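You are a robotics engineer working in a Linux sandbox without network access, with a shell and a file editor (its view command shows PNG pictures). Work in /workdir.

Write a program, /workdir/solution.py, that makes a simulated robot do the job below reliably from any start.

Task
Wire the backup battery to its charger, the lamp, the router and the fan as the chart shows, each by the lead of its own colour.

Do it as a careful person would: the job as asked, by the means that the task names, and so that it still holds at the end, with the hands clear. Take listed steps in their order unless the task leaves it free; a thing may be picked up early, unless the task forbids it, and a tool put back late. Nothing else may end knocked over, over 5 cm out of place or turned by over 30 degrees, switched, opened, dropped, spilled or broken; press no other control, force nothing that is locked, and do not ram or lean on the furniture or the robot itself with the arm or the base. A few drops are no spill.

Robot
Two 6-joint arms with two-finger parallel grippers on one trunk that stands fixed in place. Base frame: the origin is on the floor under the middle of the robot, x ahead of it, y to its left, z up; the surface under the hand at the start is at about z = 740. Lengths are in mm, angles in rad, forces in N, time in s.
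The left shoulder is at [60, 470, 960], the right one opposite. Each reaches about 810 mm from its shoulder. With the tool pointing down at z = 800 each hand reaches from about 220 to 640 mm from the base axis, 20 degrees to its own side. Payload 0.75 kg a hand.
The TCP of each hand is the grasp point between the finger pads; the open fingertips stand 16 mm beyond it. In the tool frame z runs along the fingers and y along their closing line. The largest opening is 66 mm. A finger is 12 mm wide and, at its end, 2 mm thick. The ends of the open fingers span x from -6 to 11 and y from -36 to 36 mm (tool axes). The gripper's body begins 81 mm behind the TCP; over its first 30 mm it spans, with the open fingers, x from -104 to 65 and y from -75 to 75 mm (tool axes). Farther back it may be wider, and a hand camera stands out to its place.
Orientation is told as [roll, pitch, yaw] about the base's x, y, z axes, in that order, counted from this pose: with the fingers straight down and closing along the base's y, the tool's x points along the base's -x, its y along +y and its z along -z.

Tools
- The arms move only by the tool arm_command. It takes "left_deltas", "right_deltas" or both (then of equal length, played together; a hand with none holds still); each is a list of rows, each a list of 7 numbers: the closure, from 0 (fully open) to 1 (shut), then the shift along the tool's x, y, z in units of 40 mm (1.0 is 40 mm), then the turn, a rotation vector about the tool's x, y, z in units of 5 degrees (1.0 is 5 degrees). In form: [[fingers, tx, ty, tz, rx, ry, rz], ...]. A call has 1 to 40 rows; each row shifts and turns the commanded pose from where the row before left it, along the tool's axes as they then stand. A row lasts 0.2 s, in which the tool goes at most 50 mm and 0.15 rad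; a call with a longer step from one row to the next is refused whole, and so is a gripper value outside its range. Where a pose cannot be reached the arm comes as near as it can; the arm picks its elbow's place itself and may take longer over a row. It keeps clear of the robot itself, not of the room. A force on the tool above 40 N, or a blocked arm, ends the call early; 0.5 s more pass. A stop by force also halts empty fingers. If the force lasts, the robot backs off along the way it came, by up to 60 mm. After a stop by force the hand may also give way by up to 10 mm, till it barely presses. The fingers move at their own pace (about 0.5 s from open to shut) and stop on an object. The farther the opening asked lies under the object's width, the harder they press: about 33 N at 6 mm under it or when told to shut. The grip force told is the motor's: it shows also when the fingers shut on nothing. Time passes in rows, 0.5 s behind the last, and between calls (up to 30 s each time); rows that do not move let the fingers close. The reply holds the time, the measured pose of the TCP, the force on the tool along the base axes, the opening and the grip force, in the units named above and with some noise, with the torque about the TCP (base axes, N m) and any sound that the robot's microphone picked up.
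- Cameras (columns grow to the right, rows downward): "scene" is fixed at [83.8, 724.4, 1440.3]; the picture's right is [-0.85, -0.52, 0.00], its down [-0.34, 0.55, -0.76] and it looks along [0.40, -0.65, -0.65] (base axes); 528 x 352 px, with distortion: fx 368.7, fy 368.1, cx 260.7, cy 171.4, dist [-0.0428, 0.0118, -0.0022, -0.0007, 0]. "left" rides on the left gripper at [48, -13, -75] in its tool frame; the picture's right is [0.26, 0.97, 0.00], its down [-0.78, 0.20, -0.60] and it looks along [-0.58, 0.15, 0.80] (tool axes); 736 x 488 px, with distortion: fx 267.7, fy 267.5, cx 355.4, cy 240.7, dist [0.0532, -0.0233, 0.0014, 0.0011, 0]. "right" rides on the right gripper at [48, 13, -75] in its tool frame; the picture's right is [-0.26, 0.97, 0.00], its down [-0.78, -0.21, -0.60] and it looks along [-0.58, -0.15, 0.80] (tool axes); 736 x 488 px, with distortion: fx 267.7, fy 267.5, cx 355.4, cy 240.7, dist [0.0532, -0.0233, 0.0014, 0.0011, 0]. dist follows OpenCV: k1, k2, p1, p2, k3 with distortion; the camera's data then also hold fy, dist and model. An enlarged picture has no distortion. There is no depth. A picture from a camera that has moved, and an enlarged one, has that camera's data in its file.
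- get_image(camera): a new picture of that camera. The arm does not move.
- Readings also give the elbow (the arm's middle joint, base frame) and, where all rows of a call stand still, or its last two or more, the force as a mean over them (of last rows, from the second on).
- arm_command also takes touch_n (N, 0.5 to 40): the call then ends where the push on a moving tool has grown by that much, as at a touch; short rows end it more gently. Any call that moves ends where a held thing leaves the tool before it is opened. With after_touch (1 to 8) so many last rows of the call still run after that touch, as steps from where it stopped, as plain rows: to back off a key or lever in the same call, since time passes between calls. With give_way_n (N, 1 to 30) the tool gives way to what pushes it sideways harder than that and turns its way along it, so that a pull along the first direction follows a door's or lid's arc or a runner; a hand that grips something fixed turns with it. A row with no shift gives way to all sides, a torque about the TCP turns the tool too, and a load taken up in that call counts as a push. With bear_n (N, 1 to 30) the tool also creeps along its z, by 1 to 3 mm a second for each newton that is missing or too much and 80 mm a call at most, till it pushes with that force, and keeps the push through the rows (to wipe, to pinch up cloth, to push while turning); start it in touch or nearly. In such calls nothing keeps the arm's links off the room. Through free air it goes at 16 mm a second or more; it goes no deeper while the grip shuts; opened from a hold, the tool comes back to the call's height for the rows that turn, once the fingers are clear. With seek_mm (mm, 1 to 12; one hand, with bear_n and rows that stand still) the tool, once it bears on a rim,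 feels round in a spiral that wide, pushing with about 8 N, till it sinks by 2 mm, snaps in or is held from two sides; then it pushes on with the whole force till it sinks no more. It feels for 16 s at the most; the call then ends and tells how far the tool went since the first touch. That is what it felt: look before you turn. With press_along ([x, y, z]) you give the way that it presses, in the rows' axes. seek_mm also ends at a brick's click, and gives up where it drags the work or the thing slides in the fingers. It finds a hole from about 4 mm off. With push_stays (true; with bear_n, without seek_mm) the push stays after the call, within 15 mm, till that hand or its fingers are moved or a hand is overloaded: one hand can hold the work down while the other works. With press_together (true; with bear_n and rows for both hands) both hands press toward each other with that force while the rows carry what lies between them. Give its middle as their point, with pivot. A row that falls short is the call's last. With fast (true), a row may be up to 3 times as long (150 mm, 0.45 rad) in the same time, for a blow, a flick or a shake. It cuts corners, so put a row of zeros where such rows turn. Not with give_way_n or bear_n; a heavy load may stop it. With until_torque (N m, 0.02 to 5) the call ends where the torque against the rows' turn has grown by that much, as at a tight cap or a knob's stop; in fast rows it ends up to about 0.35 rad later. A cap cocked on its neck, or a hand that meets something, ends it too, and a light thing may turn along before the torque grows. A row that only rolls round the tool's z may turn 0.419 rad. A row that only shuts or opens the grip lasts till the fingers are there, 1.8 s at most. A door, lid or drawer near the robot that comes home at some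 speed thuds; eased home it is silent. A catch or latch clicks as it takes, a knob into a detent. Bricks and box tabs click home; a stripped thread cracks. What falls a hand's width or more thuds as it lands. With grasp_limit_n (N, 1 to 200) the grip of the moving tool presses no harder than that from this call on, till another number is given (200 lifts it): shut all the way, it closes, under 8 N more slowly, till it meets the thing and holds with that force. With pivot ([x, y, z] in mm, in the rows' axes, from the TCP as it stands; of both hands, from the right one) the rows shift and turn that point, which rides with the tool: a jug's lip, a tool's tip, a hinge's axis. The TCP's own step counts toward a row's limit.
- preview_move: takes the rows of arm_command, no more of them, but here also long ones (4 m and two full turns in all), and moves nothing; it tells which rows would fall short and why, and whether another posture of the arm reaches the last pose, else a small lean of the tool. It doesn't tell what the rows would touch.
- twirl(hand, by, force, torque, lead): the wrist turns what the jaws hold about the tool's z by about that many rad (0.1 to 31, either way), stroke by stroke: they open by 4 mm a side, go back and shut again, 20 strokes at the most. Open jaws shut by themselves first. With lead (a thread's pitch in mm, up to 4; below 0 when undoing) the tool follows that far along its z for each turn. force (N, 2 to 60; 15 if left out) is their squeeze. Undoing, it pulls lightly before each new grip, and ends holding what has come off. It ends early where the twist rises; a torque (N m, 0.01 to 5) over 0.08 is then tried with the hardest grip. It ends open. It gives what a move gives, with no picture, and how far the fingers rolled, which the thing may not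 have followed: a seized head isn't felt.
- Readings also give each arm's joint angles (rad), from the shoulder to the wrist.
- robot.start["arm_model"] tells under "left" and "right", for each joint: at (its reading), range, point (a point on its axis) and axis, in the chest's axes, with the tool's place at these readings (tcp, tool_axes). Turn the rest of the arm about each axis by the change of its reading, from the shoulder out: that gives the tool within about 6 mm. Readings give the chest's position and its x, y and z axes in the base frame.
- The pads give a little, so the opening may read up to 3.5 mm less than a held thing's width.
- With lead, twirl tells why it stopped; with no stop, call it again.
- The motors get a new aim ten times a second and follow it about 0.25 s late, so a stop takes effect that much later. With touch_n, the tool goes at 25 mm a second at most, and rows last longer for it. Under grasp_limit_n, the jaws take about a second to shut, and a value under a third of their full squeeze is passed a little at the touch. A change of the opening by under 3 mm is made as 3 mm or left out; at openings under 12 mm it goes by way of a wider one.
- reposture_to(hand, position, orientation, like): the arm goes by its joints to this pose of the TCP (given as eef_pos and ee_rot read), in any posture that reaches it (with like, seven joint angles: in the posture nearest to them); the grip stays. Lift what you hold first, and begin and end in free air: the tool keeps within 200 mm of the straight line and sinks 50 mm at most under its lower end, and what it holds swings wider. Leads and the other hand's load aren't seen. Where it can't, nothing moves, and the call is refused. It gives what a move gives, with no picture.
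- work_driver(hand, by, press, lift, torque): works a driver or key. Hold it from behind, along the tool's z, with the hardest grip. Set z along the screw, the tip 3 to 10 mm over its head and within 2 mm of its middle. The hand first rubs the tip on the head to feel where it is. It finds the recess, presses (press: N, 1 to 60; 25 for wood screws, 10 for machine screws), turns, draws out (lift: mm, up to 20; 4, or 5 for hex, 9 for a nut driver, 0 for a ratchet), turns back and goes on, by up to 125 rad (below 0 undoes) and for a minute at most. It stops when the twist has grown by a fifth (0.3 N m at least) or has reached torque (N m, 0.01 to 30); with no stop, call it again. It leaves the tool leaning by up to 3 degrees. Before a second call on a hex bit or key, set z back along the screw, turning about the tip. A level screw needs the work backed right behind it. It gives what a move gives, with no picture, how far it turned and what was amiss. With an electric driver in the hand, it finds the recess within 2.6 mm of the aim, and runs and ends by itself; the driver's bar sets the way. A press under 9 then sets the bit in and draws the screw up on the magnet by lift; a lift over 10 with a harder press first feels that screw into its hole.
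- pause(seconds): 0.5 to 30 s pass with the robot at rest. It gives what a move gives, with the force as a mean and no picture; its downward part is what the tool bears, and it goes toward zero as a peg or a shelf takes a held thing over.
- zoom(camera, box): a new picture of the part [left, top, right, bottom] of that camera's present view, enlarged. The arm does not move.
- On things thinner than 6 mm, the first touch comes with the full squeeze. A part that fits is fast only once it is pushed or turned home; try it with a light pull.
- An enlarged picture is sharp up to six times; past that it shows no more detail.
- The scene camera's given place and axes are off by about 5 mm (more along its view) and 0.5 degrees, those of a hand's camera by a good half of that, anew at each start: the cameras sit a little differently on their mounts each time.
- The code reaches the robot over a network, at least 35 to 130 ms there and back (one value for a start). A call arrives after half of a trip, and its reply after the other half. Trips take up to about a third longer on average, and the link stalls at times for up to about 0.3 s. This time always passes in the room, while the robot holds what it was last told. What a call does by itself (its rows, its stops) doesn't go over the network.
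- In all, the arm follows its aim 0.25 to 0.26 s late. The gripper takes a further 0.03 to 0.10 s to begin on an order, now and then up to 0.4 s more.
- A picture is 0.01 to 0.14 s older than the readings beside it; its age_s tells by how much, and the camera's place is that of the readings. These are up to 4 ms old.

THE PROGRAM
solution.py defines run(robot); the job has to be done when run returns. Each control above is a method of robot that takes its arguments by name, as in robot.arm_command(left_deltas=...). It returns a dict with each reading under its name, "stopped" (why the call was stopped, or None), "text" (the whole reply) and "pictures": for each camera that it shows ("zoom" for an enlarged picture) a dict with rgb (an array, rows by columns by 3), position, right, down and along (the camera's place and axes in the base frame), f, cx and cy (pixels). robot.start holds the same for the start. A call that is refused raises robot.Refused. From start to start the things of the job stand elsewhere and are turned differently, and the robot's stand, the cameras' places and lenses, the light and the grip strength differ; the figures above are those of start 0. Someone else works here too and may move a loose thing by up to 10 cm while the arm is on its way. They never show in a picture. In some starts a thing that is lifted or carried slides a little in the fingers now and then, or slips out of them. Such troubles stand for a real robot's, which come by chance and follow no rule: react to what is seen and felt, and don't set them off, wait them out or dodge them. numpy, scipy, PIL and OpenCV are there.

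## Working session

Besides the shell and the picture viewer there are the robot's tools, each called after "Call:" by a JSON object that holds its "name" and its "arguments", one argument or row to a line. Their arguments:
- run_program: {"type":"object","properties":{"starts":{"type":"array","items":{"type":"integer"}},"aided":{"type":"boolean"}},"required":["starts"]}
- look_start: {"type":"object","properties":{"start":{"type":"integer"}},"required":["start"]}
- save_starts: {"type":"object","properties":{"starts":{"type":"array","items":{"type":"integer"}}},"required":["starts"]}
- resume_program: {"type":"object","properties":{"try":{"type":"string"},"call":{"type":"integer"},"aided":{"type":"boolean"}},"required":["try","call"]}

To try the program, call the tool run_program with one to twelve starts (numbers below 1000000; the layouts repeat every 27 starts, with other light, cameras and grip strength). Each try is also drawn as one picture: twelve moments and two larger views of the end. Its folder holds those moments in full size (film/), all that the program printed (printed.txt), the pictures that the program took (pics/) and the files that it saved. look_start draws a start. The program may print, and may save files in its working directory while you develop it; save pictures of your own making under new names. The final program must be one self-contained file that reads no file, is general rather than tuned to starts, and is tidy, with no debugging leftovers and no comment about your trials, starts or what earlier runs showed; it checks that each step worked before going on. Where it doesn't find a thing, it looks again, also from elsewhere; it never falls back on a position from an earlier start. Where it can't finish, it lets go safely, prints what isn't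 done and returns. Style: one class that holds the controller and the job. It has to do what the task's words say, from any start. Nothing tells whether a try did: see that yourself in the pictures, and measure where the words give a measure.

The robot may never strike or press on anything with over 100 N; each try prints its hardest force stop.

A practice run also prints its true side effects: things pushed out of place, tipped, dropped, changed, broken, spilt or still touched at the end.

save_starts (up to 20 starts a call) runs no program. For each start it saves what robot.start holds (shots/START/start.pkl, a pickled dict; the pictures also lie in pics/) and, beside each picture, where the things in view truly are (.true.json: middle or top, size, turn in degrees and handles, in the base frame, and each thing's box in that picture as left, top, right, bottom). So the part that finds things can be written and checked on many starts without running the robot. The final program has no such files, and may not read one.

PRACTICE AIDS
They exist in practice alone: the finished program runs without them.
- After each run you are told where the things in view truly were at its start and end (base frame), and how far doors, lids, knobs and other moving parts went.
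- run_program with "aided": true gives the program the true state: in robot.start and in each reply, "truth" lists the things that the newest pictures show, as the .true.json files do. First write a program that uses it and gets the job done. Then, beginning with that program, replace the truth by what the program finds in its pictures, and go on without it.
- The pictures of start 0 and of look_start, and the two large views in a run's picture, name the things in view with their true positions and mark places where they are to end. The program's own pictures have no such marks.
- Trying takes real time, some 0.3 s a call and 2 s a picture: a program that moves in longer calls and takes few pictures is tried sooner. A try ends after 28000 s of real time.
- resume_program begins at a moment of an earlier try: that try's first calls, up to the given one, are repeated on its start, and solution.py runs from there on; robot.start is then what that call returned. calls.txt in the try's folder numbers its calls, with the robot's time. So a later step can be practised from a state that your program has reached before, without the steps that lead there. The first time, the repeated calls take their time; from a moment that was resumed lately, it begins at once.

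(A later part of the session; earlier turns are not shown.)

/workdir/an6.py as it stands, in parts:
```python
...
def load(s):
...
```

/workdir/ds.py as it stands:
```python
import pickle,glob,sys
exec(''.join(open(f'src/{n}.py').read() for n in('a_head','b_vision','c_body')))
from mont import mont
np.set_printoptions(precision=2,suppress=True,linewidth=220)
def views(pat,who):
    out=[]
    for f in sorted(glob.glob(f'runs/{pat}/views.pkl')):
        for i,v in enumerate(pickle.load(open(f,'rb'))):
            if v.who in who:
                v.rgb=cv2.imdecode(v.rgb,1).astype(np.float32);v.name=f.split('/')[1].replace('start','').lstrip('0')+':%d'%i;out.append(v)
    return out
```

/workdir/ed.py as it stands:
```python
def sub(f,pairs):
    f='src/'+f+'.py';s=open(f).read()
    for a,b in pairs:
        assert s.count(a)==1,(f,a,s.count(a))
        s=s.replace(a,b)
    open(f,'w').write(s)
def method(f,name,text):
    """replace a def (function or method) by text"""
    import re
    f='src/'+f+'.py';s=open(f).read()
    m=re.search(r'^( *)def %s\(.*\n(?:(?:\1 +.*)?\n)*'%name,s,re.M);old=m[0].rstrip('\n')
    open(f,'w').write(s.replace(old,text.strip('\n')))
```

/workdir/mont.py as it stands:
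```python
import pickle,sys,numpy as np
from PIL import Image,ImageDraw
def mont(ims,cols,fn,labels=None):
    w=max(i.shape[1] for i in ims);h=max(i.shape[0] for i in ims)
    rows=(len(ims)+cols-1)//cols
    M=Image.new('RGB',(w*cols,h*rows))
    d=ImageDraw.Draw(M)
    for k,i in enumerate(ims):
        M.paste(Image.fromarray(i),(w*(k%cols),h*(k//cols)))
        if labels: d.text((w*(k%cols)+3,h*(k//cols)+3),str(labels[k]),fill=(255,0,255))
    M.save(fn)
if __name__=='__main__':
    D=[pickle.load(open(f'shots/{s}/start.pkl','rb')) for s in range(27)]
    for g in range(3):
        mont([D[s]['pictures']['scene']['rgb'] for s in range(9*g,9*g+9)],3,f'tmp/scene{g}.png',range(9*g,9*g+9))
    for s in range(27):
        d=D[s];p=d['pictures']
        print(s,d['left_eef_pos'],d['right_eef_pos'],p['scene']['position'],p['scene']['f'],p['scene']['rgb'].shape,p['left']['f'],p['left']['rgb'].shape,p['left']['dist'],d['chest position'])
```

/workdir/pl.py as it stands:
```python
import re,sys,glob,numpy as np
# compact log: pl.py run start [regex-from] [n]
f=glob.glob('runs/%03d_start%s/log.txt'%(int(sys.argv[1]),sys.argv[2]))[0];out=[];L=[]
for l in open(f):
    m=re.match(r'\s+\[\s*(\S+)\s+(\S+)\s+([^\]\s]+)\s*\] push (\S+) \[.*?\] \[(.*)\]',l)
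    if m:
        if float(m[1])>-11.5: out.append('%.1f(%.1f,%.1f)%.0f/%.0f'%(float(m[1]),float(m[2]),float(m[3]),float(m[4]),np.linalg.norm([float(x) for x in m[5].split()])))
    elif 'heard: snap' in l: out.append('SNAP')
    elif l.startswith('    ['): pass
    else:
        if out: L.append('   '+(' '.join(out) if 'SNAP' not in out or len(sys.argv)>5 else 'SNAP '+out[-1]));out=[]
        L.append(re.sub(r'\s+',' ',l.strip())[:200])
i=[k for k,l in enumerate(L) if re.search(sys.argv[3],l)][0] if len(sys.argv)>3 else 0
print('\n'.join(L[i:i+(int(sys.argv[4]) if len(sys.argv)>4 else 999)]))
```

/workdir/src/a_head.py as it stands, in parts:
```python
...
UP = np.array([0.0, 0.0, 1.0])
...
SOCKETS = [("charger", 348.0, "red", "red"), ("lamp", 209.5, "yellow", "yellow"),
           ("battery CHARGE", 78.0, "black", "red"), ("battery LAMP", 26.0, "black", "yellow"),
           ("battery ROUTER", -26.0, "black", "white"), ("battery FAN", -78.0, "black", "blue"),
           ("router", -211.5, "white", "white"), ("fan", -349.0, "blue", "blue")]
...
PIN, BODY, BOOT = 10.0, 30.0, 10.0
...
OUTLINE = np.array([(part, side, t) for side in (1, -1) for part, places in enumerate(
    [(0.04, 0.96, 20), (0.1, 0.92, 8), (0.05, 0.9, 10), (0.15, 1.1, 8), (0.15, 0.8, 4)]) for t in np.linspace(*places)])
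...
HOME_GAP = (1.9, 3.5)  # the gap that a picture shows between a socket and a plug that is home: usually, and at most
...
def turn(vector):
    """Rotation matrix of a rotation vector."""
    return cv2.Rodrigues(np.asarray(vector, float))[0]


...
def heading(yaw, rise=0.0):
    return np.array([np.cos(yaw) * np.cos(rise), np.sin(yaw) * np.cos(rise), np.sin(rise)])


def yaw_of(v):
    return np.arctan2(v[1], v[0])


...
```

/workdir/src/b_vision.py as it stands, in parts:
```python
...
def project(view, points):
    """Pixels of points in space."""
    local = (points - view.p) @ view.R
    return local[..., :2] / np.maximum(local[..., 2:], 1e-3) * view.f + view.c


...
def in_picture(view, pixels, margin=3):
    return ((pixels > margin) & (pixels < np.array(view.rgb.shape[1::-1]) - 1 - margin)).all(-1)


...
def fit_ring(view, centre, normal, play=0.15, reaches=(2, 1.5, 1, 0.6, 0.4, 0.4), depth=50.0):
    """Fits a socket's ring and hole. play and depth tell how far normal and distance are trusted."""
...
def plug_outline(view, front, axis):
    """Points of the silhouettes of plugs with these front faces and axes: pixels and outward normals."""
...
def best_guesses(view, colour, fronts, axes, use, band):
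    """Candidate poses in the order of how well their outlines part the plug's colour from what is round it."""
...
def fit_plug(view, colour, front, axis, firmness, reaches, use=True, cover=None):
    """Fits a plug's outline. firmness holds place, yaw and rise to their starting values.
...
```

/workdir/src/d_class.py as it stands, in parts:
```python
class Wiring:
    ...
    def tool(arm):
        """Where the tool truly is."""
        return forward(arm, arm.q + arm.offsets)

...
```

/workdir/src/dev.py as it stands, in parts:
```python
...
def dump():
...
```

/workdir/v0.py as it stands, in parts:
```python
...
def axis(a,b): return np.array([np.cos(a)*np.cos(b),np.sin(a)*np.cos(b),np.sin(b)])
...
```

```bash
cd /workdir && python - <<'E'
import pickle,numpy as np
P=pickle.load(open('tmp/press029.pkl','rb'))
for p in P:
    if p['name'] in('29_77:64','29_78:74','29_52:62','29_25:37'):
        print(p['name'])
        for r in p['rows'][1:]: print('  push %2.0f read %5.1f %4.1f %4.1f ang %4.1f %4.1f | slip %4.1f %4.1f %4.1f piv %4.1f %4.1f m%.1f | ring %4.1f %4.1f %4.1f r%.1f %d'%tuple(r))
E
python pl.py 029 23 'cannot be made' 1; python pl.py 029 23 '== 3' 12; python pl.py 029 25 '== 3' 8
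```

```text
29_25:37
  push  0 read -11.6 -0.2 -1.0 ang  0.4 -0.1 | slip  0.2  0.0 -0.0 piv  0.0  0.4 m0.9 | ring -0.1  0.1 -0.0 r0.5 0
  push  2 read -11.5 -0.4 -1.0 ang  0.3 -0.3 | slip  0.1  0.0  0.0 piv  0.1  0.3 m0.9 | ring -0.0  0.1 -0.1 r0.5 0
  push  3 read -11.2 -0.4 -0.9 ang  0.4 -0.3 | slip  0.1  0.0  0.1 piv  0.1  0.6 m0.9 | ring  0.0  0.1 -0.2 r0.5 0
  push  4 read -11.2 -0.4 -0.9 ang  0.4 -0.3 | slip  0.1  0.0  0.1 piv  0.1  0.7 m0.9 | ring  0.0  0.1 -0.2 r0.5 0
  push  5 read -11.1 -0.4 -1.0 ang  0.0 -0.3 | slip  0.4  0.1  0.1 piv  0.0  1.1 m1.0 | ring -0.1  0.0 -0.1 r0.5 0
  push  6 read -10.8 -0.3 -0.7 ang  0.1 -0.2 | slip  0.2  0.0  0.1 piv  0.1  1.1 m0.9 | ring -0.1 -0.0 -0.4 r0.4 0
  push  7 read -10.8 -0.3 -0.7 ang  0.1 -0.2 | slip  0.2  0.0  0.1 piv  0.1  1.0 m0.9 | ring -0.1 -0.0 -0.4 r0.4 0
  push  9 read  -9.2 -0.3  0.0 ang -0.3 -0.1 | slip  0.0  0.0  0.5 piv -0.0  2.5 m1.0 | ring  0.0 -0.2 -0.2 r0.4 0
  push 10 read  -9.0 -0.3  0.1 ang -0.2 -0.3 | slip  0.2  0.0  0.4 piv -0.0  2.5 m1.0 | ring -0.2 -0.1 -0.2 r0.4 0
  push 12 read  -7.4 -0.4  0.2 ang -0.3 -0.1 | slip -0.1 -0.0  0.5 piv  0.1  2.0 m1.0 | ring -0.2 -0.2 -0.1 r0.4 0
  push 12 read  -6.8 -0.5  0.1 ang -0.3 -0.2 | slip -0.1 -0.0  0.5 piv  0.1  2.0 m0.9 | ring -0.1 -0.3 -0.1 r0.4 0
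  push 14 read  -6.2 -0.4 -0.5 ang  0.1 -0.2 | slip -0.2 -0.1  0.8 piv  0.1  3.3 m0.9 | ring -0.0 -0.2 -0.2 r0.4 0
  push 16 read  -6.1 -0.5 -0.5 ang  0.2 -0.4 | slip -0.1 -0.0  0.8 piv  0.1  3.5 m0.9 | ring -0.1 -0.2 -0.3 r0.4 0
  push 18 read  -6.0 -0.5 -0.5 ang  0.2 -0.4 | slip  0.0 -0.0  0.7 piv -0.0  3.8 m0.9 | ring -0.1 -0.2 -0.2 r0.5 0
  push 20 read  -3.9 -0.4  0.1 ang -0.1  0.1 | slip -0.1 -0.1  0.5 piv -0.2  2.8 m0.9 | ring  0.1 -0.3 -0.1 r0.4 0
  push 20 read  -3.5 -0.4  0.1 ang -0.1  0.2 | slip -0.4 -0.1  0.6 piv -0.1  2.4 m1.0 | ring -0.2 -0.3 -0.1 r0.4 1
  push 22 read  -2.5 -0.2  0.2 ang -0.0  0.2 | slip -0.3 -0.0  0.5 piv -0.1  2.5 m0.9 | ring -0.2 -0.0 -0.1 r0.4 0
29_52:62
  push  0 read -11.2 -0.1 -0.4 ang -0.0 -0.1 | slip  0.0  0.0  0.1 piv -0.0  0.2 m0.9 | ring  0.3 -0.2 -0.3 r0.5 0
  push  1 read -10.4 -0.9 -0.9 ang -0.1 -0.3 | slip -0.0 -0.0  0.1 piv -0.0  0.2 m0.9 | ring  0.5 -0.4 -0.3 r0.5 0
  push  2 read -10.3 -1.0 -1.1 ang -0.0 -0.4 | slip  0.0  0.0  0.0 piv  0.0  0.3 m0.9 | ring  0.1 -0.5 -0.5 r0.5 0
  push  5 read  -9.8 -0.8 -0.7 ang -0.0 -0.3 | slip -0.1  0.0  0.2 piv  0.0  0.9 m0.9 | ring  0.0 -0.4 -0.4 r0.5 0
  push  6 read  -8.9 -0.5 -0.4 ang -0.1 -0.2 | slip -0.1  0.0  0.2 piv  0.0  1.1 m0.9 | ring -0.0 -0.5 -0.2 r0.4 0
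  push  8 read  -7.3 -0.9 -0.2 ang  0.1 -0.2 | slip -0.3  0.1  0.4 piv  0.0  1.6 m0.9 | ring -0.0 -0.7 -0.3 r0.4 0
  push  8 read  -6.6 -0.8 -0.5 ang -0.1 -0.4 | slip -0.8  0.1  0.6 piv  0.1  2.3 m0.9 | ring -0.0 -0.6 -0.3 r0.5 0
  push 10 read  -6.3 -0.7 -0.4 ang -0.1 -0.3 | slip -0.9  0.0  0.6 piv  0.1  2.2 m0.9 | ring  0.2 -0.6 -0.3 r0.4 0
  push 12 read  -6.1 -0.8 -0.4 ang  0.0 -0.3 | slip -0.8  0.1  0.5 piv  0.0  2.4 m0.9 | ring  0.5 -0.7 -0.3 r0.4 0
  push 14 read  -5.9 -0.7 -0.6 ang -0.1 -0.2 | slip -0.8  0.0  0.5 piv  0.0  2.3 m0.9 | ring  0.1 -0.6 -0.4 r0.5 0
  push 16 read  -5.0 -0.7 -0.7 ang -0.4 -0.3 | slip -1.1  0.1  0.5 piv  0.0  2.3 m0.9 | ring  0.1 -0.6 -0.6 r0.4 0
  push 17 read  -4.6 -0.9 -0.6 ang -0.1 -0.2 | slip -1.4  0.1  0.4 piv  0.0  2.2 m0.9 | ring  0.0 -0.7 -0.6 r0.4 0
  push 19 read  -4.1 -0.8 -0.6 ang -0.3 -0.3 | slip -1.7  0.0  0.4 piv  0.1  2.2 m0.9 | ring -0.0 -0.8 -0.5 r0.4 0
  push 21 read  -0.4 -0.8  0.1 ang -0.3  0.3 | slip -1.7  0.1  0.3 piv  0.1  1.4 m0.9 | ring  0.4 -0.7 -0.2 r0.4 1
  push 19 read  -0.4 -0.7  0.1 ang -0.2  0.2 | slip -1.7  0.1  0.3 piv  0.1  1.5 m0.9 | ring  0.3 -0.5 -0.2 r0.3 0
29_77:64
  push  0 read -11.7  1.6 -0.5 ang -0.2 -0.0 | slip  0.1 -0.0 -0.0 piv -0.1  0.4 m0.9 | ring  0.1 -0.1 -0.2 r0.4 0
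  push  0 read -11.1  0.5 -0.3 ang -0.3 -0.1 | slip -0.0 -0.0  0.0 piv -0.0  0.2 m0.9 | ring -0.3 -0.4 -0.2 r0.4 0
  push  1 read -10.2  0.7 -0.3 ang -0.3  0.1 | slip -0.1 -0.0  0.1 piv -0.0  0.1 m0.9 | ring -0.4 -0.2 -0.1 r0.5 0
  push  2 read  -9.6  0.3 -0.8 ang -0.1 -0.0 | slip -0.2 -0.0  0.3 piv  0.1  1.1 m0.9 | ring  0.1 -0.1 -0.2 r0.5 0
  push  4 read  -9.6  0.0 -0.9 ang -0.1 -0.2 | slip -0.0  0.0  0.4 piv  0.1  2.0 m0.9 | ring  0.1 -0.2 -0.1 r0.5 0
  push  6 read  -8.5 -0.3 -0.5 ang -0.1 -0.2 | slip -0.1 -0.0  0.5 piv  0.1  2.4 m0.9 | ring  0.1 -0.2 -0.3 r0.4 0
  push  7 read  -8.5 -0.4 -0.4 ang -0.2 -0.3 | slip -0.2 -0.0  0.5 piv  0.2  2.3 m0.9 | ring -0.1 -0.3 -0.2 r0.4 0
  push 10 read  -7.3 -0.4  0.2 ang  0.0 -0.1 | slip -0.3 -0.0  0.3 piv  0.2  1.2 m0.9 | ring -0.9 -0.4 -0.0 r0.4 0
  push 11 read  -7.1 -0.4  0.2 ang -0.3 -0.2 | slip -0.1 -0.0  0.2 piv  0.1  1.4 m0.9 | ring  0.5 -0.2 -0.3 r0.5 0
  push 13 read  -6.3 -0.3 -0.2 ang -0.1  0.0 | slip -0.3 -0.0  0.5 piv  0.2  2.4 m0.9 | ring -0.0 -0.2 -0.1 r0.5 0
  push 14 read  -6.3 -0.4 -0.2 ang -0.3 -0.0 | slip -0.3 -0.0  0.5 piv  0.2  2.4 m0.9 | ring -0.3 -0.3 -0.1 r0.4 0
  push 17 read  -6.1 -0.4 -0.4 ang -0.3 -0.0 | slip -0.4 -0.0  0.6 piv  0.2  3.0 m0.9 | ring -0.3 -0.3 -0.1 r0.5 0
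  push 19 read  -5.8 -0.2 -0.4 ang -0.7 -0.2 | slip -0.4 -0.0  0.7 piv  0.2  3.4 m0.9 | ring  0.4 -0.2 -0.1 r0.4 0
  push 21 read  -5.4 -0.4 -0.1 ang -0.4 -0.1 | slip -0.5 -0.0  0.6 piv  0.2  3.0 m0.9 | ring -0.0 -0.3 -0.1 r0.4 0
  push 23 read  -1.6 -0.6  2.0 ang -0.5  0.2 | slip -0.9 -0.1 -1.1 piv -0.1 -3.8 m0.9 | ring -0.1 -0.6 -0.2 r0.4 1
  push 21 read  -0.2 -0.6  1.3 ang -0.5  0.1 | slip -1.6 -0.0 -0.4 piv  0.2 -1.0 m0.9 | ring  0.1 -0.5 -0.1 r0.4 0
29_78:74
  push  0 read -12.6  0.4 -0.1 ang -0.2 -0.1 | slip  0.4  0.0 -0.1 piv -0.1  0.3 m1.0 | ring  0.2  0.4 -0.0 r0.5 0
  push  1 read -10.4  0.3  0.4 ang -0.0 -0.1 | slip  0.2  0.0 -0.0 piv -0.1  0.3 m0.9 | ring -0.0  0.3  0.1 r0.4 0
  push  1 read  -9.2 -0.3 -0.3 ang  0.2 -0.1 | slip  0.7  0.1 -0.2 piv -0.2  0.4 m0.9 | ring  0.3  0.3 -0.1 r0.4 0
  push  2 read  -9.2 -0.2 -0.2 ang  0.2 -0.3 | slip  0.6  0.1 -0.2 piv -0.1  0.3 m0.9 | ring  0.1  0.4 -0.0 r0.4 0
  push  4 read  -9.1 -0.0 -0.2 ang  0.2 -0.6 | slip  0.6  0.1 -0.2 piv -0.1  0.4 m0.9 | ring -0.3  0.5  0.1 r0.5 0
  push  6 read  -9.0 -0.0 -0.3 ang  0.5 -0.3 | slip  0.3  0.1 -0.1 piv -0.0  0.3 m0.9 | ring -0.0  0.6 -0.1 r0.4 0
  push  9 read  -9.3 -0.1 -0.2 ang  0.4 -0.5 | slip  0.7  0.1 -0.2 piv -0.1  0.4 m0.9 | ring  0.0  0.6 -0.1 r0.4 0
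  push 11 read  -9.2  0.1 -0.2 ang  0.4 -0.5 | slip  0.6  0.2 -0.2 piv  0.0  0.6 m0.9 | ring -0.1  0.8 -0.0 r0.4 0
The yellow lead: the plug cannot be made out in the fingers.
== 3 yellow right t 277.6 [445.97 97.36 747.54] [ 0.71 0.71 -0.01] 0.65 7.9 [ 1.02 0.89 1.1 -0.28 0.53 0.43]
hover [446.3 98.96 747.6 ] moved [0.28 1.66 0.35] 0.87
down [ 1.11 0.05 -0.56 -1.74]
cross [-76. -71.] 0 [-0.8 0.17 -1.74] skew -0.0
grip 11.5 30.7
held [-11.38 1.12 23.84] change [-0.23 1.12 0.88] [ 1. 0. -0.01] 0.95
entry 0.8 0.2 [ 0.98 0.73 1.45 -0.87 0.6 1.72]
held [-10.9 1.23 23.04] change [-0.87 0.11 0.33] [1. 0. 0.] 0.82
ring [ 0.76 -0.26 -0.16] 0.85 0.97
   SNAP -1.6(1.0,0.7)21/40
>> t=347 stopped in row 2 (right hand): the force on the tool passed its limit at 40 N (the readings are from after the stop); the commanded pose is now the measured one
== 1 yellow left t 359.3 [480.9 156.3 747.1] [ 1. 0.07 -0. ] 0.55 8.5 [ 0.83 0.55 1.72 -0.75 0.64 1.46]
== 3 yellow left t 276.9 [512.86 79.78 746.8 ] [ 0.98 -0.21 -0. ] 0.55 11.9 [ 0.84 0.7 1.44 -0.56 0.62 1.03]
hover [512.78 80.53 747.05] moved [-0.08 0.74 0.35] 0.96
down [ 1.35 0.02 -0.35 -0.43]
cross [-103. -99.] 0 [ 0.84 -1.29 -0.43] skew 0.0
grip 11.5 33.3
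held [-11.05 0.82 20.67] change [-1.79 0.82 1.12] [ 1. 0. -0.01] 0.96
entry 3.1 -0.5 [ 0.93 0.84 1.26 -0.39 0.33 1.31]
held [-10.78 0.8 20.31] change [-0.42 -0.02 0.16] [ 1. 0. -0.01] 0.96
```

```bash
cd /workdir && cat > tmp/x.py <<'E'
import sys;sys.path.insert(0,'.')
from ds import *
V=views('028_*',['push_home'])+views('025_*',['push_home'])
pickle.dump(V,open('tmp/ph.pkl','wb'))
print(len(V),[v.name for v in V])
V=V[:30]
mont([cv2.resize(v.rgb.astype(np.uint8)[::-1,::-1],(260,173),interpolation=cv2.INTER_AREA) for v in V],6,'tmp/a.png',[v.name for v in V])
E
python tmp/x.py
```

```text
54 ['28_48:26', '28_48:96', '28_48:97', '28_48:122', '28_48:123', '28_52:40', '28_52:77', '28_52:87', '28_52:97', '28_52:107', '28_75:126', '28_75:168', '28_75:210', '28_77:36', '28_77:37', '28_77:76', '28_77:77', '28_77:87', '28_77:88', '28_78:74', '28_78:75', '25_10:25', '25_10:26', '25_10:27', '25_10:37', '25_10:38', '25_10:39', '25_10:53', '25_10:54', '25_10:55', '25_10:65', '25_10:66', '25_10:67', '25_11:25', '25_11:26', '25_11:27', '25_11:42', '25_11:43', '25_11:44', '25_11:54', '25_11:55', '25_11:56', '25_25:30', '25_25:31', '25_25:32', '25_25:45', '25_25:46', '25_25:47', '25_25:57', '25_25:58', '25_25:59', '25_25:63', '25_25:64', '25_25:65']
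```

View /workdir/tmp/a.png

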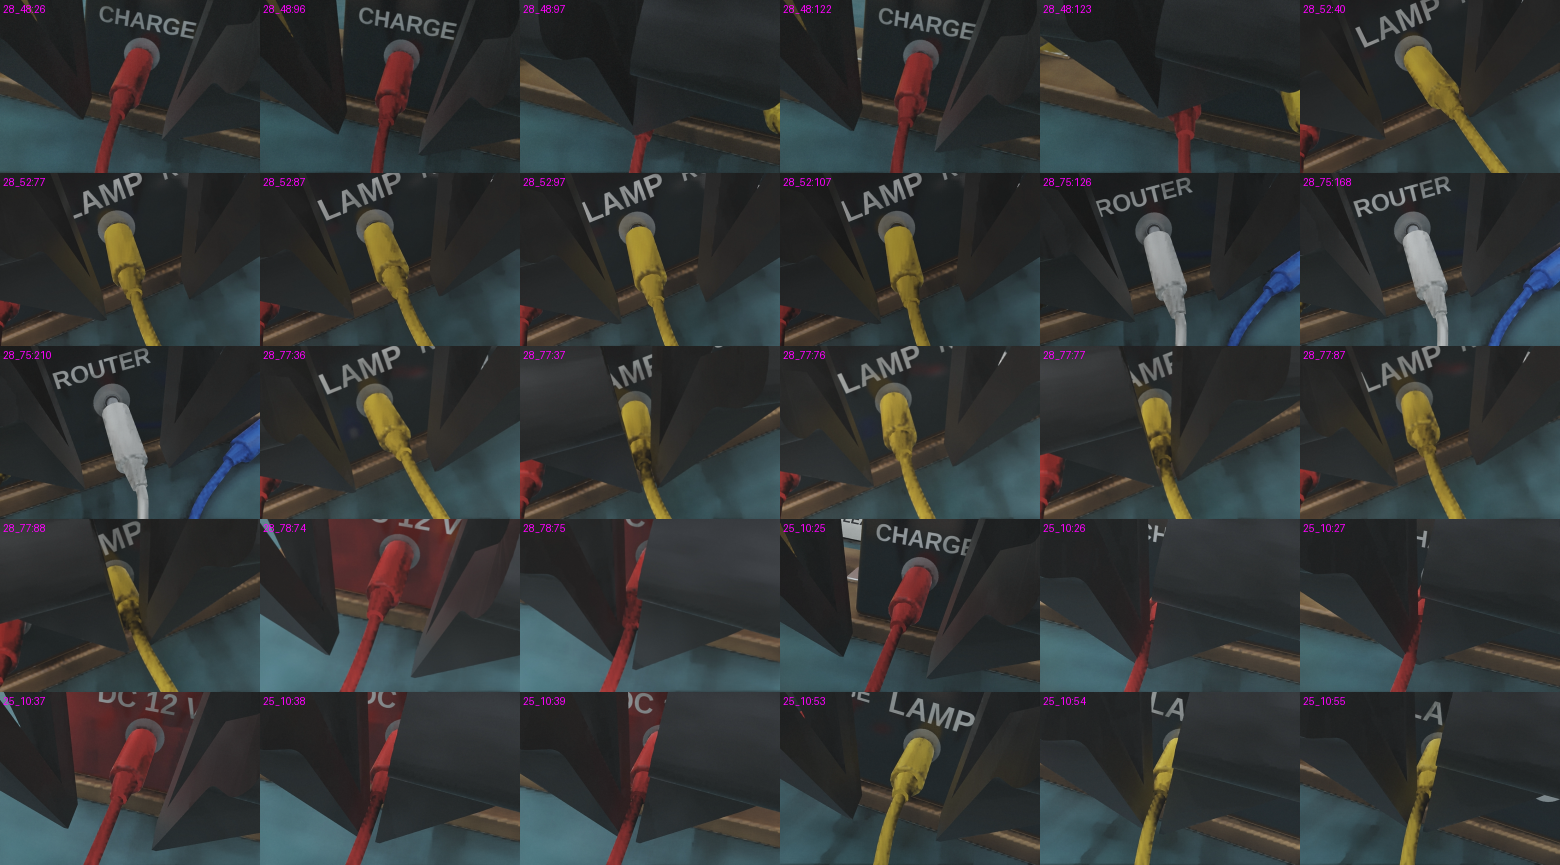

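```bash
cd /workdir && python - <<'E'
from ed import *
method('b_vision','seated_plug','''
def seated_plug(view, colour, mouth, inward):
    """The plug that sticks in a socket, if there is one, with the socket's mouth and the gap between them."""
    ring = fit_ring(view, mouth, inward, 0.01, (3, 2, 1.5, 1, 0.6, 0.4, 0.4), 0.5)
    if ring and ring.rim > 0.4 and np.linalg.norm(ring.centre - mouth) < 4:
        mouth = ring.centre
    use, cover = OUTLINE[:, 0] != 2, np.zeros(view.rgb.shape[:2], np.uint8)

    def best_fit(guesses, firmness, reaches):
        firmness = np.diag(firmness) ** 2
        firmness[:3, :3] -= 0.99 * firmness[0, 0] * np.outer(inward, inward)
        fits = [fit_plug(view, colour, *guess, firmness, reaches, use, cover) for guess in guesses]
        plug = max((plug for plug in fits if plug and plug.match > 0.55), key=lambda plug: plug.match, default=None)
        return plug and NS(**vars(plug), mouth=mouth, gap=(mouth - plug.front) @ plug.axis)

    straight = best_fit([(mouth - inward * gap, inward) for gap in (0, 4, 8)], [1.0, 1, 5, 15, 60],
                        (3, 2, 1.5, 1, 0.7, 0.5))
    if straight and straight.gap < HOME_GAP[1] and straight.match > 0.85:
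        return straight
    # A plug that is only part way in hangs askew from its pin.
    rng = np.random.default_rng(0)
    axes = heading(yaw_of(inward) + rng.normal(0, 0.15, 1500), rng.uniform(0, 0.6, 1500)).T
    fronts = mouth - axes * rng.uniform(0, PIN, (1500, 1))
    guesses = best_guesses(view, colour, fronts, axes, use, view.f / 120)[:8]
    askew = best_fit(guesses, [3.0, 3, 5, 10, 10], (1.5, 1, 0.7, 0.5, 0.5))
    return max(filter(None, (straight, askew)), key=lambda plug: plug.match + 0.03 * (plug is askew), default=None)
''')
E
cat > tmp/x.py <<'E'
import sys;sys.path.insert(0,'.')
from ds import *
V=pickle.load(open('tmp/ph.pkl','rb'))
op='28_48:26 28_48:96 28_48:122 28_52:40 28_52:77 28_52:87 28_52:97 28_52:107 28_75:126 28_75:168 28_75:210 28_77:36 28_77:76 28_77:87 28_78:74'.split()+[v.name for v in V[21::3]]
ims=[];N=[]
for v in V:
    if v.name not in op: continue
    k=int(np.argmin([np.linalg.norm(m-v.tool.p) for m,_ in v.sockets]));m,i=v.sockets[k]
    p=seated_plug(v,SOCKETS[k][3],m,i);im=v.rgb.astype(np.uint8)
    A=turn(UP*yaw_of(i))
    if p:
        print(v.name,'ring',(p.mouth-m)@A,'gap %.1f m %.2f'%(p.gap,p.match),'ang',np.degrees(p.axis@A)[1:],'pin at mouth',((p.front+p.axis*p.gap-p.mouth)@A)[1:],'boot',(p.front-p.axis*35-p.mouth)@A)
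        for u in plug_outline(v,p.front,p.axis)[0]: cv2.circle(im,tuple(int(a) for a in u.round()),2,(0,255,0),-1)
    else: print(v.name,None)
    ims.append(cv2.resize(im[::-1,::-1][40:440,170:570],(250,250),interpolation=cv2.INTER_AREA));N.append(v.name)
mont(ims[:18],6,'tmp/a.png',N)
E
python tmp/x.py
```

```text
28_48:26 ring [ 0.27  1.62 -1.24] gap 6.3 m 0.89 ang [0.11 6.92] pin at mouth [-0.13  0.48] boot [-41.02  -0.2   -4.5 ]
28_48:96 ring [ 0.47  1.29 -0.87] gap 6.7 m 0.86 ang [ 3.78 11.45] pin at mouth [-0.29  1.28] boot [-41.01  -3.04  -7.05]
28_48:122 ring [ 0.38  1.34 -1.15] gap 8.2 m 0.90 ang [3.67 9.15] pin at mouth [-0.18  0.7 ] boot [-42.67  -2.96  -6.2 ]
28_52:40 ring [ 0.11 -0.7  -0.3 ] gap 5.1 m 0.86 ang [ 5.36 11.76] pin at mouth [0.29 1.01] boot [-39.35  -3.46  -7.23]
28_52:77 ring [ 0.18 -0.28 -0.22] gap 6.9 m 0.86 ang [-3.86 10.06] pin at mouth [0.03 0.84] boot [-41.28   2.86  -6.51]
28_52:87 ring [ 0.14 -0.6  -0.07] gap 7.4 m 0.96 ang [-2.11  9.67] pin at mouth [0.08 0.71] boot [-41.86   1.64  -6.44]
28_52:97 ring [ 0.08 -0.62 -0.26] gap 8.1 m 0.92 ang [-5.24 13.68] pin at mouth [0.02 0.86] boot [-41.89   3.96  -9.43]
28_52:107 ring [ 0.19 -0.58 -0.14] gap 8.1 m 0.86 ang [-6.95 12.93] pin at mouth [0.06 0.38] boot [-41.78   5.29  -9.35]
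28_75:126 ring [-0.02  0.59  0.05] gap 8.9 m 0.96 ang [-2.75 21.07] pin at mouth [-0.06  0.67] boot [-41.02   2.05 -15.47]
28_75:168 ring [0.08 0.41 0.2 ] gap 9.1 m 0.94 ang [-2.77 20.96] pin at mouth [-0.02  0.75] boot [-41.28   2.11 -15.38]
28_75:210 ring [-0.1   0.32  0.31] gap 9.0 m 0.94 ang [-2.82 20.8 ] pin at mouth [-0.02  0.7 ] boot [-41.25   2.15 -15.28]
28_77:36 ring [ 0.39 -0.29 -0.68] gap 5.2 m 0.86 ang [1.62 5.92] pin at mouth [0.13 0.31] boot [-40.    -1.01  -3.85]
28_77:76 ring [ 0.64  0.05 -0.51] gap 5.6 m 0.90 ang [-6.12  1.92] pin at mouth [0.27 0.32] boot [-40.32   4.61  -1.04]
28_77:87 ring [ 0.46 -0.02 -0.53] gap 5.8 m 0.92 ang [-3.81 -0.69] pin at mouth [ 0.21 -0.  ] boot [-40.74   2.93   0.49]
28_78:74 None
25_10:25 ring [ 0.41  1.62 -0.4 ] gap 6.9 m 0.87 ang [-0.15  3.77] pin at mouth [-0.09  0.25] boot [-41.82   0.03  -2.5 ]
25_10:37 ring [-1.02  0.58  0.5 ] gap 5.9 m 0.83 ang [-0.99  1.43] pin at mouth [0.02 0.29] boot [-40.93   0.73  -0.73]
25_10:53 ring [-0.52  1.37 -0.35] gap 6.3 m 0.88 ang [0.67 1.18] pin at mouth [-0.1   0.16] boot [-41.25  -0.58  -0.69]
25_10:65 ring [-1.27  1.2   1.29] gap -0.4 m 0.65 ang [0.72 0.74] pin at mouth [-0.35 -0.01] boot [-34.57  -0.79  -0.46]
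25_11:25 ring [0.17 0.47 0.73] gap 5.4 m 0.83 ang [-0.11  1.48] pin at mouth [-0.    0.35] boot [-40.35   0.08  -0.69]
25_11:42 ring [-0.13 -0.3   0.29] gap 2.4 m 0.67 ang [ 1.28 -1.  ] pin at mouth [0.09 0.05] boot [-37.4   -0.75   0.7 ]
25_11:54 ring [ 0.32  0.56 -0.44] gap 4.8 m 0.92 ang [-0.04 -1.69] pin at mouth [0.09 0.09] boot [-39.83   0.12   1.27]
25_25:30 ring [-0.15  0.52  0.13] gap 4.7 m 0.90 ang [ 0.07 -0.45] pin at mouth [0.08 0.11] boot [-39.7    0.03   0.43]
25_25:45 ring [ 0.28 -0.51  0.14] gap 4.2 m 0.95 ang [-0.   -0.36] pin at mouth [0.14 0.07] boot [-39.2    0.14   0.32]
25_25:57 ring [0.03 0.34 0.04] gap 4.2 m 0.90 ang [-0.29  0.44] pin at mouth [0.12 0.17] boot [-39.22   0.32  -0.13]
25_25:63 ring [0.01 0.3  0.02] gap 4.1 m 0.87 ang [-1.34  0.32] pin at mouth [0.15 0.14] boot [-39.04   1.06  -0.08]
```

View /workdir/tmp/a.png

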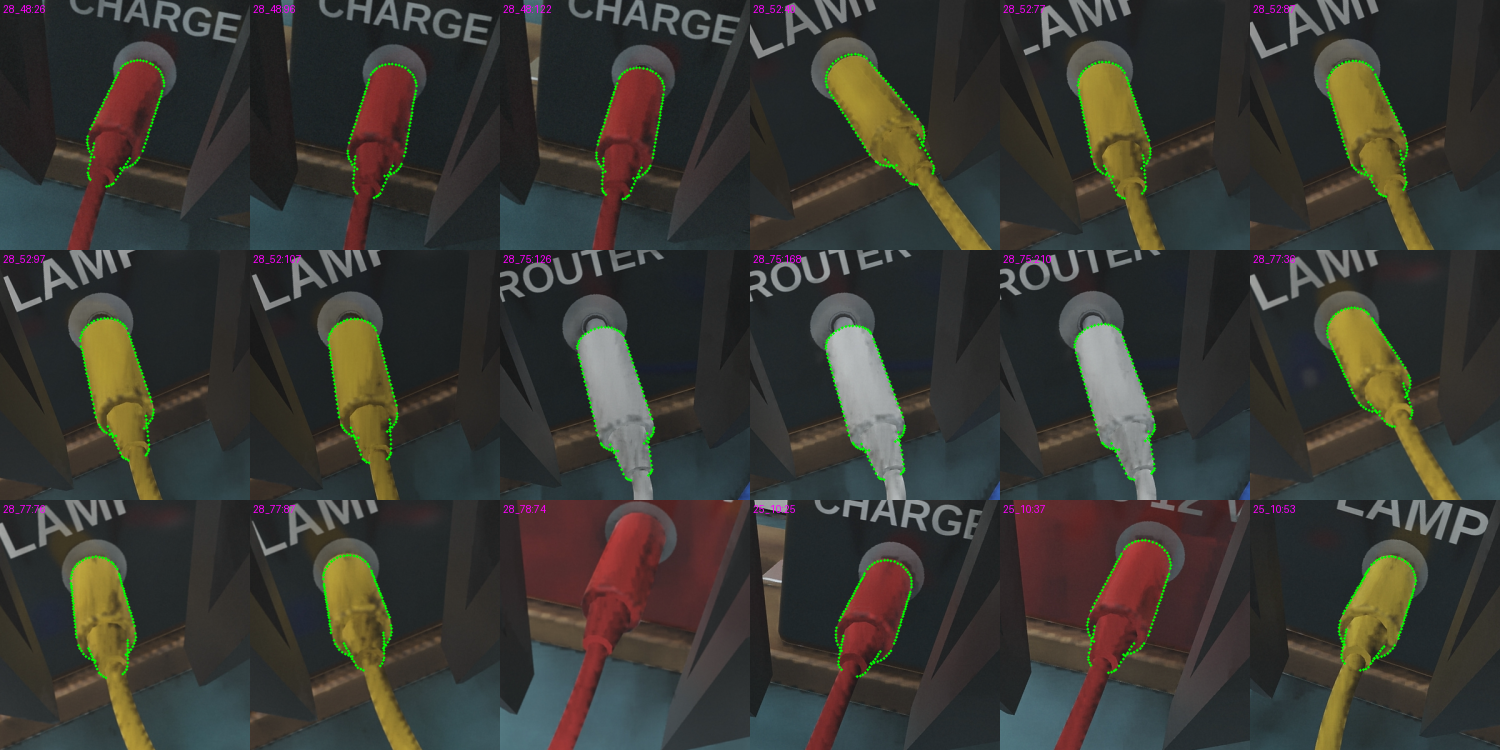

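```bash
cd /workdir && cat > tmp/x.py <<'E'
import sys;sys.path.insert(0,'.')
from ds import *
from multiprocessing import Pool
def one(pat):
    out=[]
    for v in views(pat,['gap_at']):
        k=int(np.argmin([np.linalg.norm(project(v,m-i*20)-[368,244]) for m,i in v.sockets]));m,i=v.sockets[k]
        p=seated_plug(v,SOCKETS[k][3],m,i);A=turn(UP*yaw_of(i))
        out.append((v.name,k,p and np.r_[p.gap,p.match,np.degrees(p.axis@A)[1:],(p.front-p.axis*35-p.mouth)@A,(p.mouth-m)@A]))
    return out
O=sum(Pool(3).map(one,[f.split('/')[1] for f in sorted(glob.glob('runs/02[678]_*/views.pkl'))]),[])
for k in range(8):
    g=np.array([o[2][0] for o in O if o[1]==k and o[2] is not None and o[2][0]<3.5]);print(k,len(g),np.percentile(g,[0,10,50,90,100]))
n=0
for o in O:
    if o[2] is None or o[2][0]>1.7:
        n+=1
        if n<45: print(*o)
E
python tmp/x.py
```

```text
0 47 [-0.35  0.04  0.34  0.85  1.23]
1 45 [-0.58  0.07  0.34  0.74  0.97]
2 41 [0.12 0.24 0.45 0.92 1.81]
3 39 [-0.23  0.19  0.44  0.83  1.81]
4 41 [0.07 0.16 0.46 0.86 1.58]
5 40 [-0.13  0.06  0.31  0.75  1.53]
6 45 [-0.73 -0.02  0.49  0.93  1.2 ]
7 45 [-0.25 -0.1   0.3   0.65  1.09]
26_26:70 2 [  1.81   0.99   1.07   0.16 -36.8   -0.76  -0.08  -0.05   0.87  -0.51]
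28_48:23 2 [  5.57   1.     0.32   3.   -40.53  -0.14  -1.92  -0.77   1.77  -0.63]
28_48:24 2 [  4.64   0.99  -0.43   6.63 -39.38   0.43  -4.45  -0.5    1.38  -0.7 ]
28_48:25 2 [  4.28   1.     0.09   8.06 -38.88   0.1   -5.62  -1.13   1.7   -0.65]
28_48:89 4 None
28_48:90 4 None
28_48:91 4 None
28_48:93 2 [  6.3    0.99   4.09   4.47 -41.08  -2.98  -3.05  -0.61   1.11  -0.57]
28_48:94 2 [  5.54   1.     3.25   8.21 -40.08  -2.28  -5.68  -0.16   1.37  -0.53]
28_48:95 2 [  5.88   0.97   5.06   5.81 -40.5   -3.72  -4.14  -0.7    1.19  -0.4 ]
28_48:119 2 [  6.39   0.99   3.65   8.19 -40.89  -2.67  -5.82  -0.34   1.13  -0.49]
28_48:120 2 [  6.8    1.     3.16   7.68 -41.37  -2.33  -5.46  -0.27   0.89  -0.54]
28_48:121 2 [  6.19   0.99   3.97   9.31 -40.54  -2.88  -6.68  -0.81   1.43  -0.46]
28_48:131 2 [  7.84   0.99  25.09  12.12 -37.69 -18.64  -8.24  -0.46   1.29  -0.56]
28_48:132 2 [  7.57   0.99  24.36  12.17 -37.72 -17.95  -8.22  -0.2    0.8   -0.54]
28_48:133 2 [  6.37   0.99  25.09  19.32 -33.77 -17.92 -15.93  -0.74   1.07  -0.42]
28_48:148 2 [  7.75   0.99  25.14  12.9  -37.49 -18.64  -8.72  -0.53   1.04  -0.55]
28_48:149 2 [  7.57   0.99  24.33  11.96 -37.78 -17.89  -8.1   -0.17   1.09  -0.59]
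28_48:150 2 [  6.77   0.89  25.48  16.45 -35.79 -18.59 -10.93  -0.56   1.24  -0.28]
28_52:38 3 [  5.79   1.     4.58   4.77 -40.54  -3.26  -3.09   0.37  -0.39   0.13]
28_52:39 3 [  4.7    0.99   5.51   8.71 -39.04  -3.86  -6.08   0.53  -0.39   0.18]
28_52:75 3 [  6.96   1.    -3.86   4.7  -41.75   3.02  -2.96   0.49  -0.12   0.18]
28_52:76 3 [  5.56   0.99  -3.75   9.79 -39.77   2.9   -7.41   0.36  -0.62  -0.04]
28_52:85 3 [  6.88   1.    -1.97   5.7  -41.64   1.59  -4.25   0.33  -0.06   0.09]
28_52:86 3 [  6.77   0.97  -1.23   5.97 -41.53   1.03  -4.31   0.66  -0.41   0.19]
28_52:95 3 [  8.08   0.97  -5.13   7.51 -42.57   4.08  -5.27   0.59  -0.37   0.2 ]
28_52:96 3 [  7.63   1.    -4.2    9.01 -42.08   3.13  -6.1    0.53  -0.27   0.08]
28_52:105 3 [  7.44   1.    -6.67   9.37 -41.5    5.2   -7.25   0.51  -0.03   0.12]
28_52:106 3 [  7.9    1.    -5.73   7.84 -42.36   4.4   -5.27   0.66  -0.54   0.11]
28_67:69 2 [  1.79   0.99   1.28   0.25 -36.78  -0.81  -0.14   0.04   1.33  -0.21]
28_75:123 4 [  8.52   1.    -3.04  13.17 -42.32   2.24  -9.91   0.56   0.21   0.24]
28_75:124 4 [  9.48   1.    -5.03  10.99 -43.64   4.03  -7.61   1.     0.41   0.6 ]
28_75:125 4 [  8.89   1.    -1.21  12.45 -43.07   0.8   -8.47   0.43  -0.22   0.19]
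28_75:165 4 [  8.66   1.    -2.99  12.56 -42.57   2.22  -9.44   0.38   0.33   0.17]
28_75:166 4 [  9.09   1.    -4.9   12.07 -43.07   3.86  -8.66   1.23   0.33   0.74]
28_75:167 4 [  8.91   1.    -1.26  12.94 -43.03   0.83  -8.77   0.54  -0.07   0.28]
28_75:207 4 [  8.8    1.    -2.99  11.89 -42.79   2.23  -9.08   0.62  -0.23   0.37]
28_75:208 4 [  9.25   1.    -4.95  11.43 -43.3    3.89  -8.27   0.97   0.52   0.53]
28_75:209 4 [  8.85   1.    -1.09  12.36 -43.04   0.7   -8.42   0.55   0.04   0.31]
28_77:34 3 [  4.83   1.     1.56   3.34 -39.75  -1.04  -2.31   0.48   0.36   0.16]
28_77:35 3 [  4.32   1.     1.99   4.31 -39.17  -1.36  -3.14   0.48   0.4    0.33]
28_77:74 3 [  4.42   0.96  -6.34   1.52 -39.13   4.62  -1.09   0.65   0.47   0.34]
28_77:75 3 [  3.84   1.    -6.2    3.32 -38.5    4.57  -2.42   0.55   0.57   0.26]
28_77:85 3 [  4.26   1.    -3.92  -0.26 -39.14   2.98   0.1    0.7    0.4    0.37]
```

```bash
cd /workdir && cat > tmp/x.py <<'E'
import sys;sys.path.insert(0,'.')
from ds import *
import ds
V=pickle.load(open('tmp/ph.pkl','rb'))
op='28_48:26 28_52:40 28_52:107 28_75:126 28_77:36 28_78:74'.split()+[v.name for v in V[21::3]]
fp=ds.fit_plug
for v in V:
    if v.name not in op: continue
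    k=int(np.argmin([np.linalg.norm(m-v.tool.p) for m,_ in v.sockets]));m,i=v.sockets[k];A=turn(UP*yaw_of(i));o=[]
    for f in (fp,lambda *a:fp(*a[:-1])):
        ds.fit_plug=f;p=seated_plug(v,SOCKETS[k][3],m,i)
        o.append(p and 'gap %4.1f m %.2f boot %s'%(p.gap,p.match,(p.front-p.axis*35-p.mouth)@A))
    print(v.name,k,*o,sep=' | ')
E
python tmp/x.py; grep -h seen runs/025_start10/log.txt runs/025_start11/log.txt | tr '\n' ';'
```

```text
28_48:26 | 2 | gap  6.3 m 0.89 boot [-41.02  -0.2   -4.5 ] | gap  7.3 m 0.90 boot [-42.13  -0.44  -3.64]
28_52:40 | 3 | gap  5.1 m 0.86 boot [-39.35  -3.46  -7.23] | gap  5.8 m 0.89 boot [-40.08  -3.38  -6.73]
28_52:107 | 3 | gap  8.1 m 0.86 boot [-41.78   5.29  -9.35] | gap  7.8 m 0.97 boot [-41.4    5.33  -9.74]
28_75:126 | 4 | gap  8.9 m 0.96 boot [-41.02   2.05 -15.47] | gap  9.0 m 0.96 boot [-41.21   2.06 -15.32]
28_77:36 | 3 | gap  5.2 m 0.86 boot [-40.    -1.01  -3.85] | gap  5.8 m 0.90 boot [-40.62  -0.97  -3.43]
28_78:74 | 0 | None | None
25_10:25 | 2 | gap  6.9 m 0.87 boot [-41.82   0.03  -2.5 ] | gap  7.6 m 0.93 boot [-42.59  -0.07  -2.12]
25_10:37 | 0 | gap  5.9 m 0.83 boot [-40.93   0.73  -0.73] | gap  5.9 m 0.94 boot [-40.86   0.7   -0.75]
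25_10:53 | 3 | gap  6.3 m 0.88 boot [-41.25  -0.58  -0.69] | gap  6.5 m 0.93 boot [-41.45  -0.61  -0.63]
25_10:65 | 1 | gap -0.4 m 0.65 boot [-34.57  -0.79  -0.46] | gap  3.6 m 0.89 boot [-38.58  -1.21  -0.74]
25_11:25 | 0 | gap  5.4 m 0.83 boot [-40.35   0.08  -0.69] | gap  5.5 m 0.91 boot [-40.49   0.03  -0.53]
25_11:42 | 1 | gap  2.4 m 0.67 boot [-37.4   -0.75   0.7 ] | gap  6.1 m 0.86 boot [-41.09  -0.01   0.11]
25_11:54 | 3 | gap  4.8 m 0.92 boot [-39.83   0.12   1.27] | gap  5.2 m 0.94 boot [-40.18   0.1    1.46]
25_25:30 | 0 | gap  4.7 m 0.90 boot [-39.7    0.03   0.43] | gap  5.2 m 0.91 boot [-40.17  -0.07   0.74]
25_25:45 | 3 | gap  4.2 m 0.95 boot [-39.2    0.14   0.32] | gap  4.5 m 0.95 boot [-39.52   0.17   0.47]
25_25:57 | 1 | gap  4.2 m 0.90 boot [-39.22   0.32  -0.13] | gap  4.5 m 0.91 boot [-39.48   0.43   0.11]
25_25:63 | 1 | gap  4.1 m 0.87 boot [-39.04   1.06  -0.08] | gap  4.5 m 0.94 boot [-39.48   1.17   0.22]
seen 2 0.97 5.6;seen 2 0.96 5.7;seen 2 0.97 5.5;seen 0 0.97 5.3;seen 0 1.0 5.4;seen 0 1.0 5.1;seen 3 1.0 5.3;seen 3 1.0 5.2;seen 3 0.99 5.0;seen 1 0.99 3.4;seen 1 0.99 3.4;seen 1 0.99 3.3;seen 0 1.0 4.7;seen 0 1.0 4.8;seen 0 0.94 4.8;seen 1 1.0 5.3;seen 1 1.0 5.4;seen 1 1.0 5.3;seen 3 1.0 2.7;seen 3 1.0 2.7;seen 3 1.0 2.9;
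```

```bash
cd /workdir && python - <<'E'
from ed import *
sub('b_vision',[("    use, cover = OUTLINE[:, 0] != 2, np.zeros(view.rgb.shape[:2], np.uint8)\n","    use = OUTLINE[:, 0] != 2\n"),("firmness, reaches, use, cover) for guess","firmness, reaches, use) for guess")])
E
cat > gs.py <<'E'
from ds import *
from multiprocessing import Pool
def one(pat):
    out=[]
    for v in views(pat,['gap_at']):
        k=int(np.argmin([np.linalg.norm(project(v,m-i*20)-[368,244]) for m,i in v.sockets]));m,i=v.sockets[k]
        p=seated_plug(v,SOCKETS[k][3],m,i);A=turn(UP*yaw_of(i))
        out.append((v.name,k,p and np.r_[p.gap,p.match,np.degrees(p.axis@A)[1:]]))
        for j in set(range(8))-v.done-{k}:
            m,i=v.sockets[j]
            if in_picture(v,project(v,m-i*20),40): p=seated_plug(v,SOCKETS[j][3],m,i);out.append((v.name,10+j,p and np.r_[p.gap,p.match,np.degrees(p.axis@A)[1:]]))
    return out
O=sum(Pool(3).map(one,[f.split('/')[1] for f in sorted(glob.glob('runs/%s_*/views.pkl'%sys.argv[1]))]),[])
for k in range(8):
    g=np.array([o[2][:2] for o in O if o[1]==k and o[2] is not None and o[2][0]<3.5]);print(k,len(g),np.percentile(g[:,0],[0,10,50,90,100]),g[:,1].min())
print('none',[o[:2] for o in O if o[2] is None and o[1]<8]);g=np.array([o[2][:2] for o in O if o[1]<8 and o[2] is not None and o[2][0]>=2.2]);print('out',len(g),g.min(0))
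print('empty',sum(o[1]>9 for o in O),[o for o in O if o[1]>9 and o[2] is not None][:12])
E
python gs.py '02[678]'
```

```text
0 47 [-0.2   0.14  0.5   0.93  1.9 ] 0.7777777777777778
1 45 [-0.49  0.25  0.66  1.26  1.45] 0.7222222222222222
2 41 [0.27 0.43 0.68 1.4  2.17] 0.625
3 39 [-0.04  0.36  0.76  1.56  2.39] 0.5694444444444444
4 41 [0.11 0.29 0.63 1.3  1.7 ] 0.6388888888888888
5 40 [0.03 0.33 0.62 1.12 1.64] 0.6805555555555556
6 45 [-0.71  0.05  0.6   1.05  1.37] 0.6944444444444444
7 45 [0.01 0.12 0.49 1.09 1.2 ] 0.6527777777777778
none [('28_48:89', 4), ('28_48:90', 4), ('28_48:91', 4)]
out 41 [2.39 0.67]
empty 41 [('28_48:154', 12, array([ 7.26,  0.89, 26.26, 12.88])), ('28_48:155', 12, array([ 7.15,  0.89, 25.54, 13.83]))]
```

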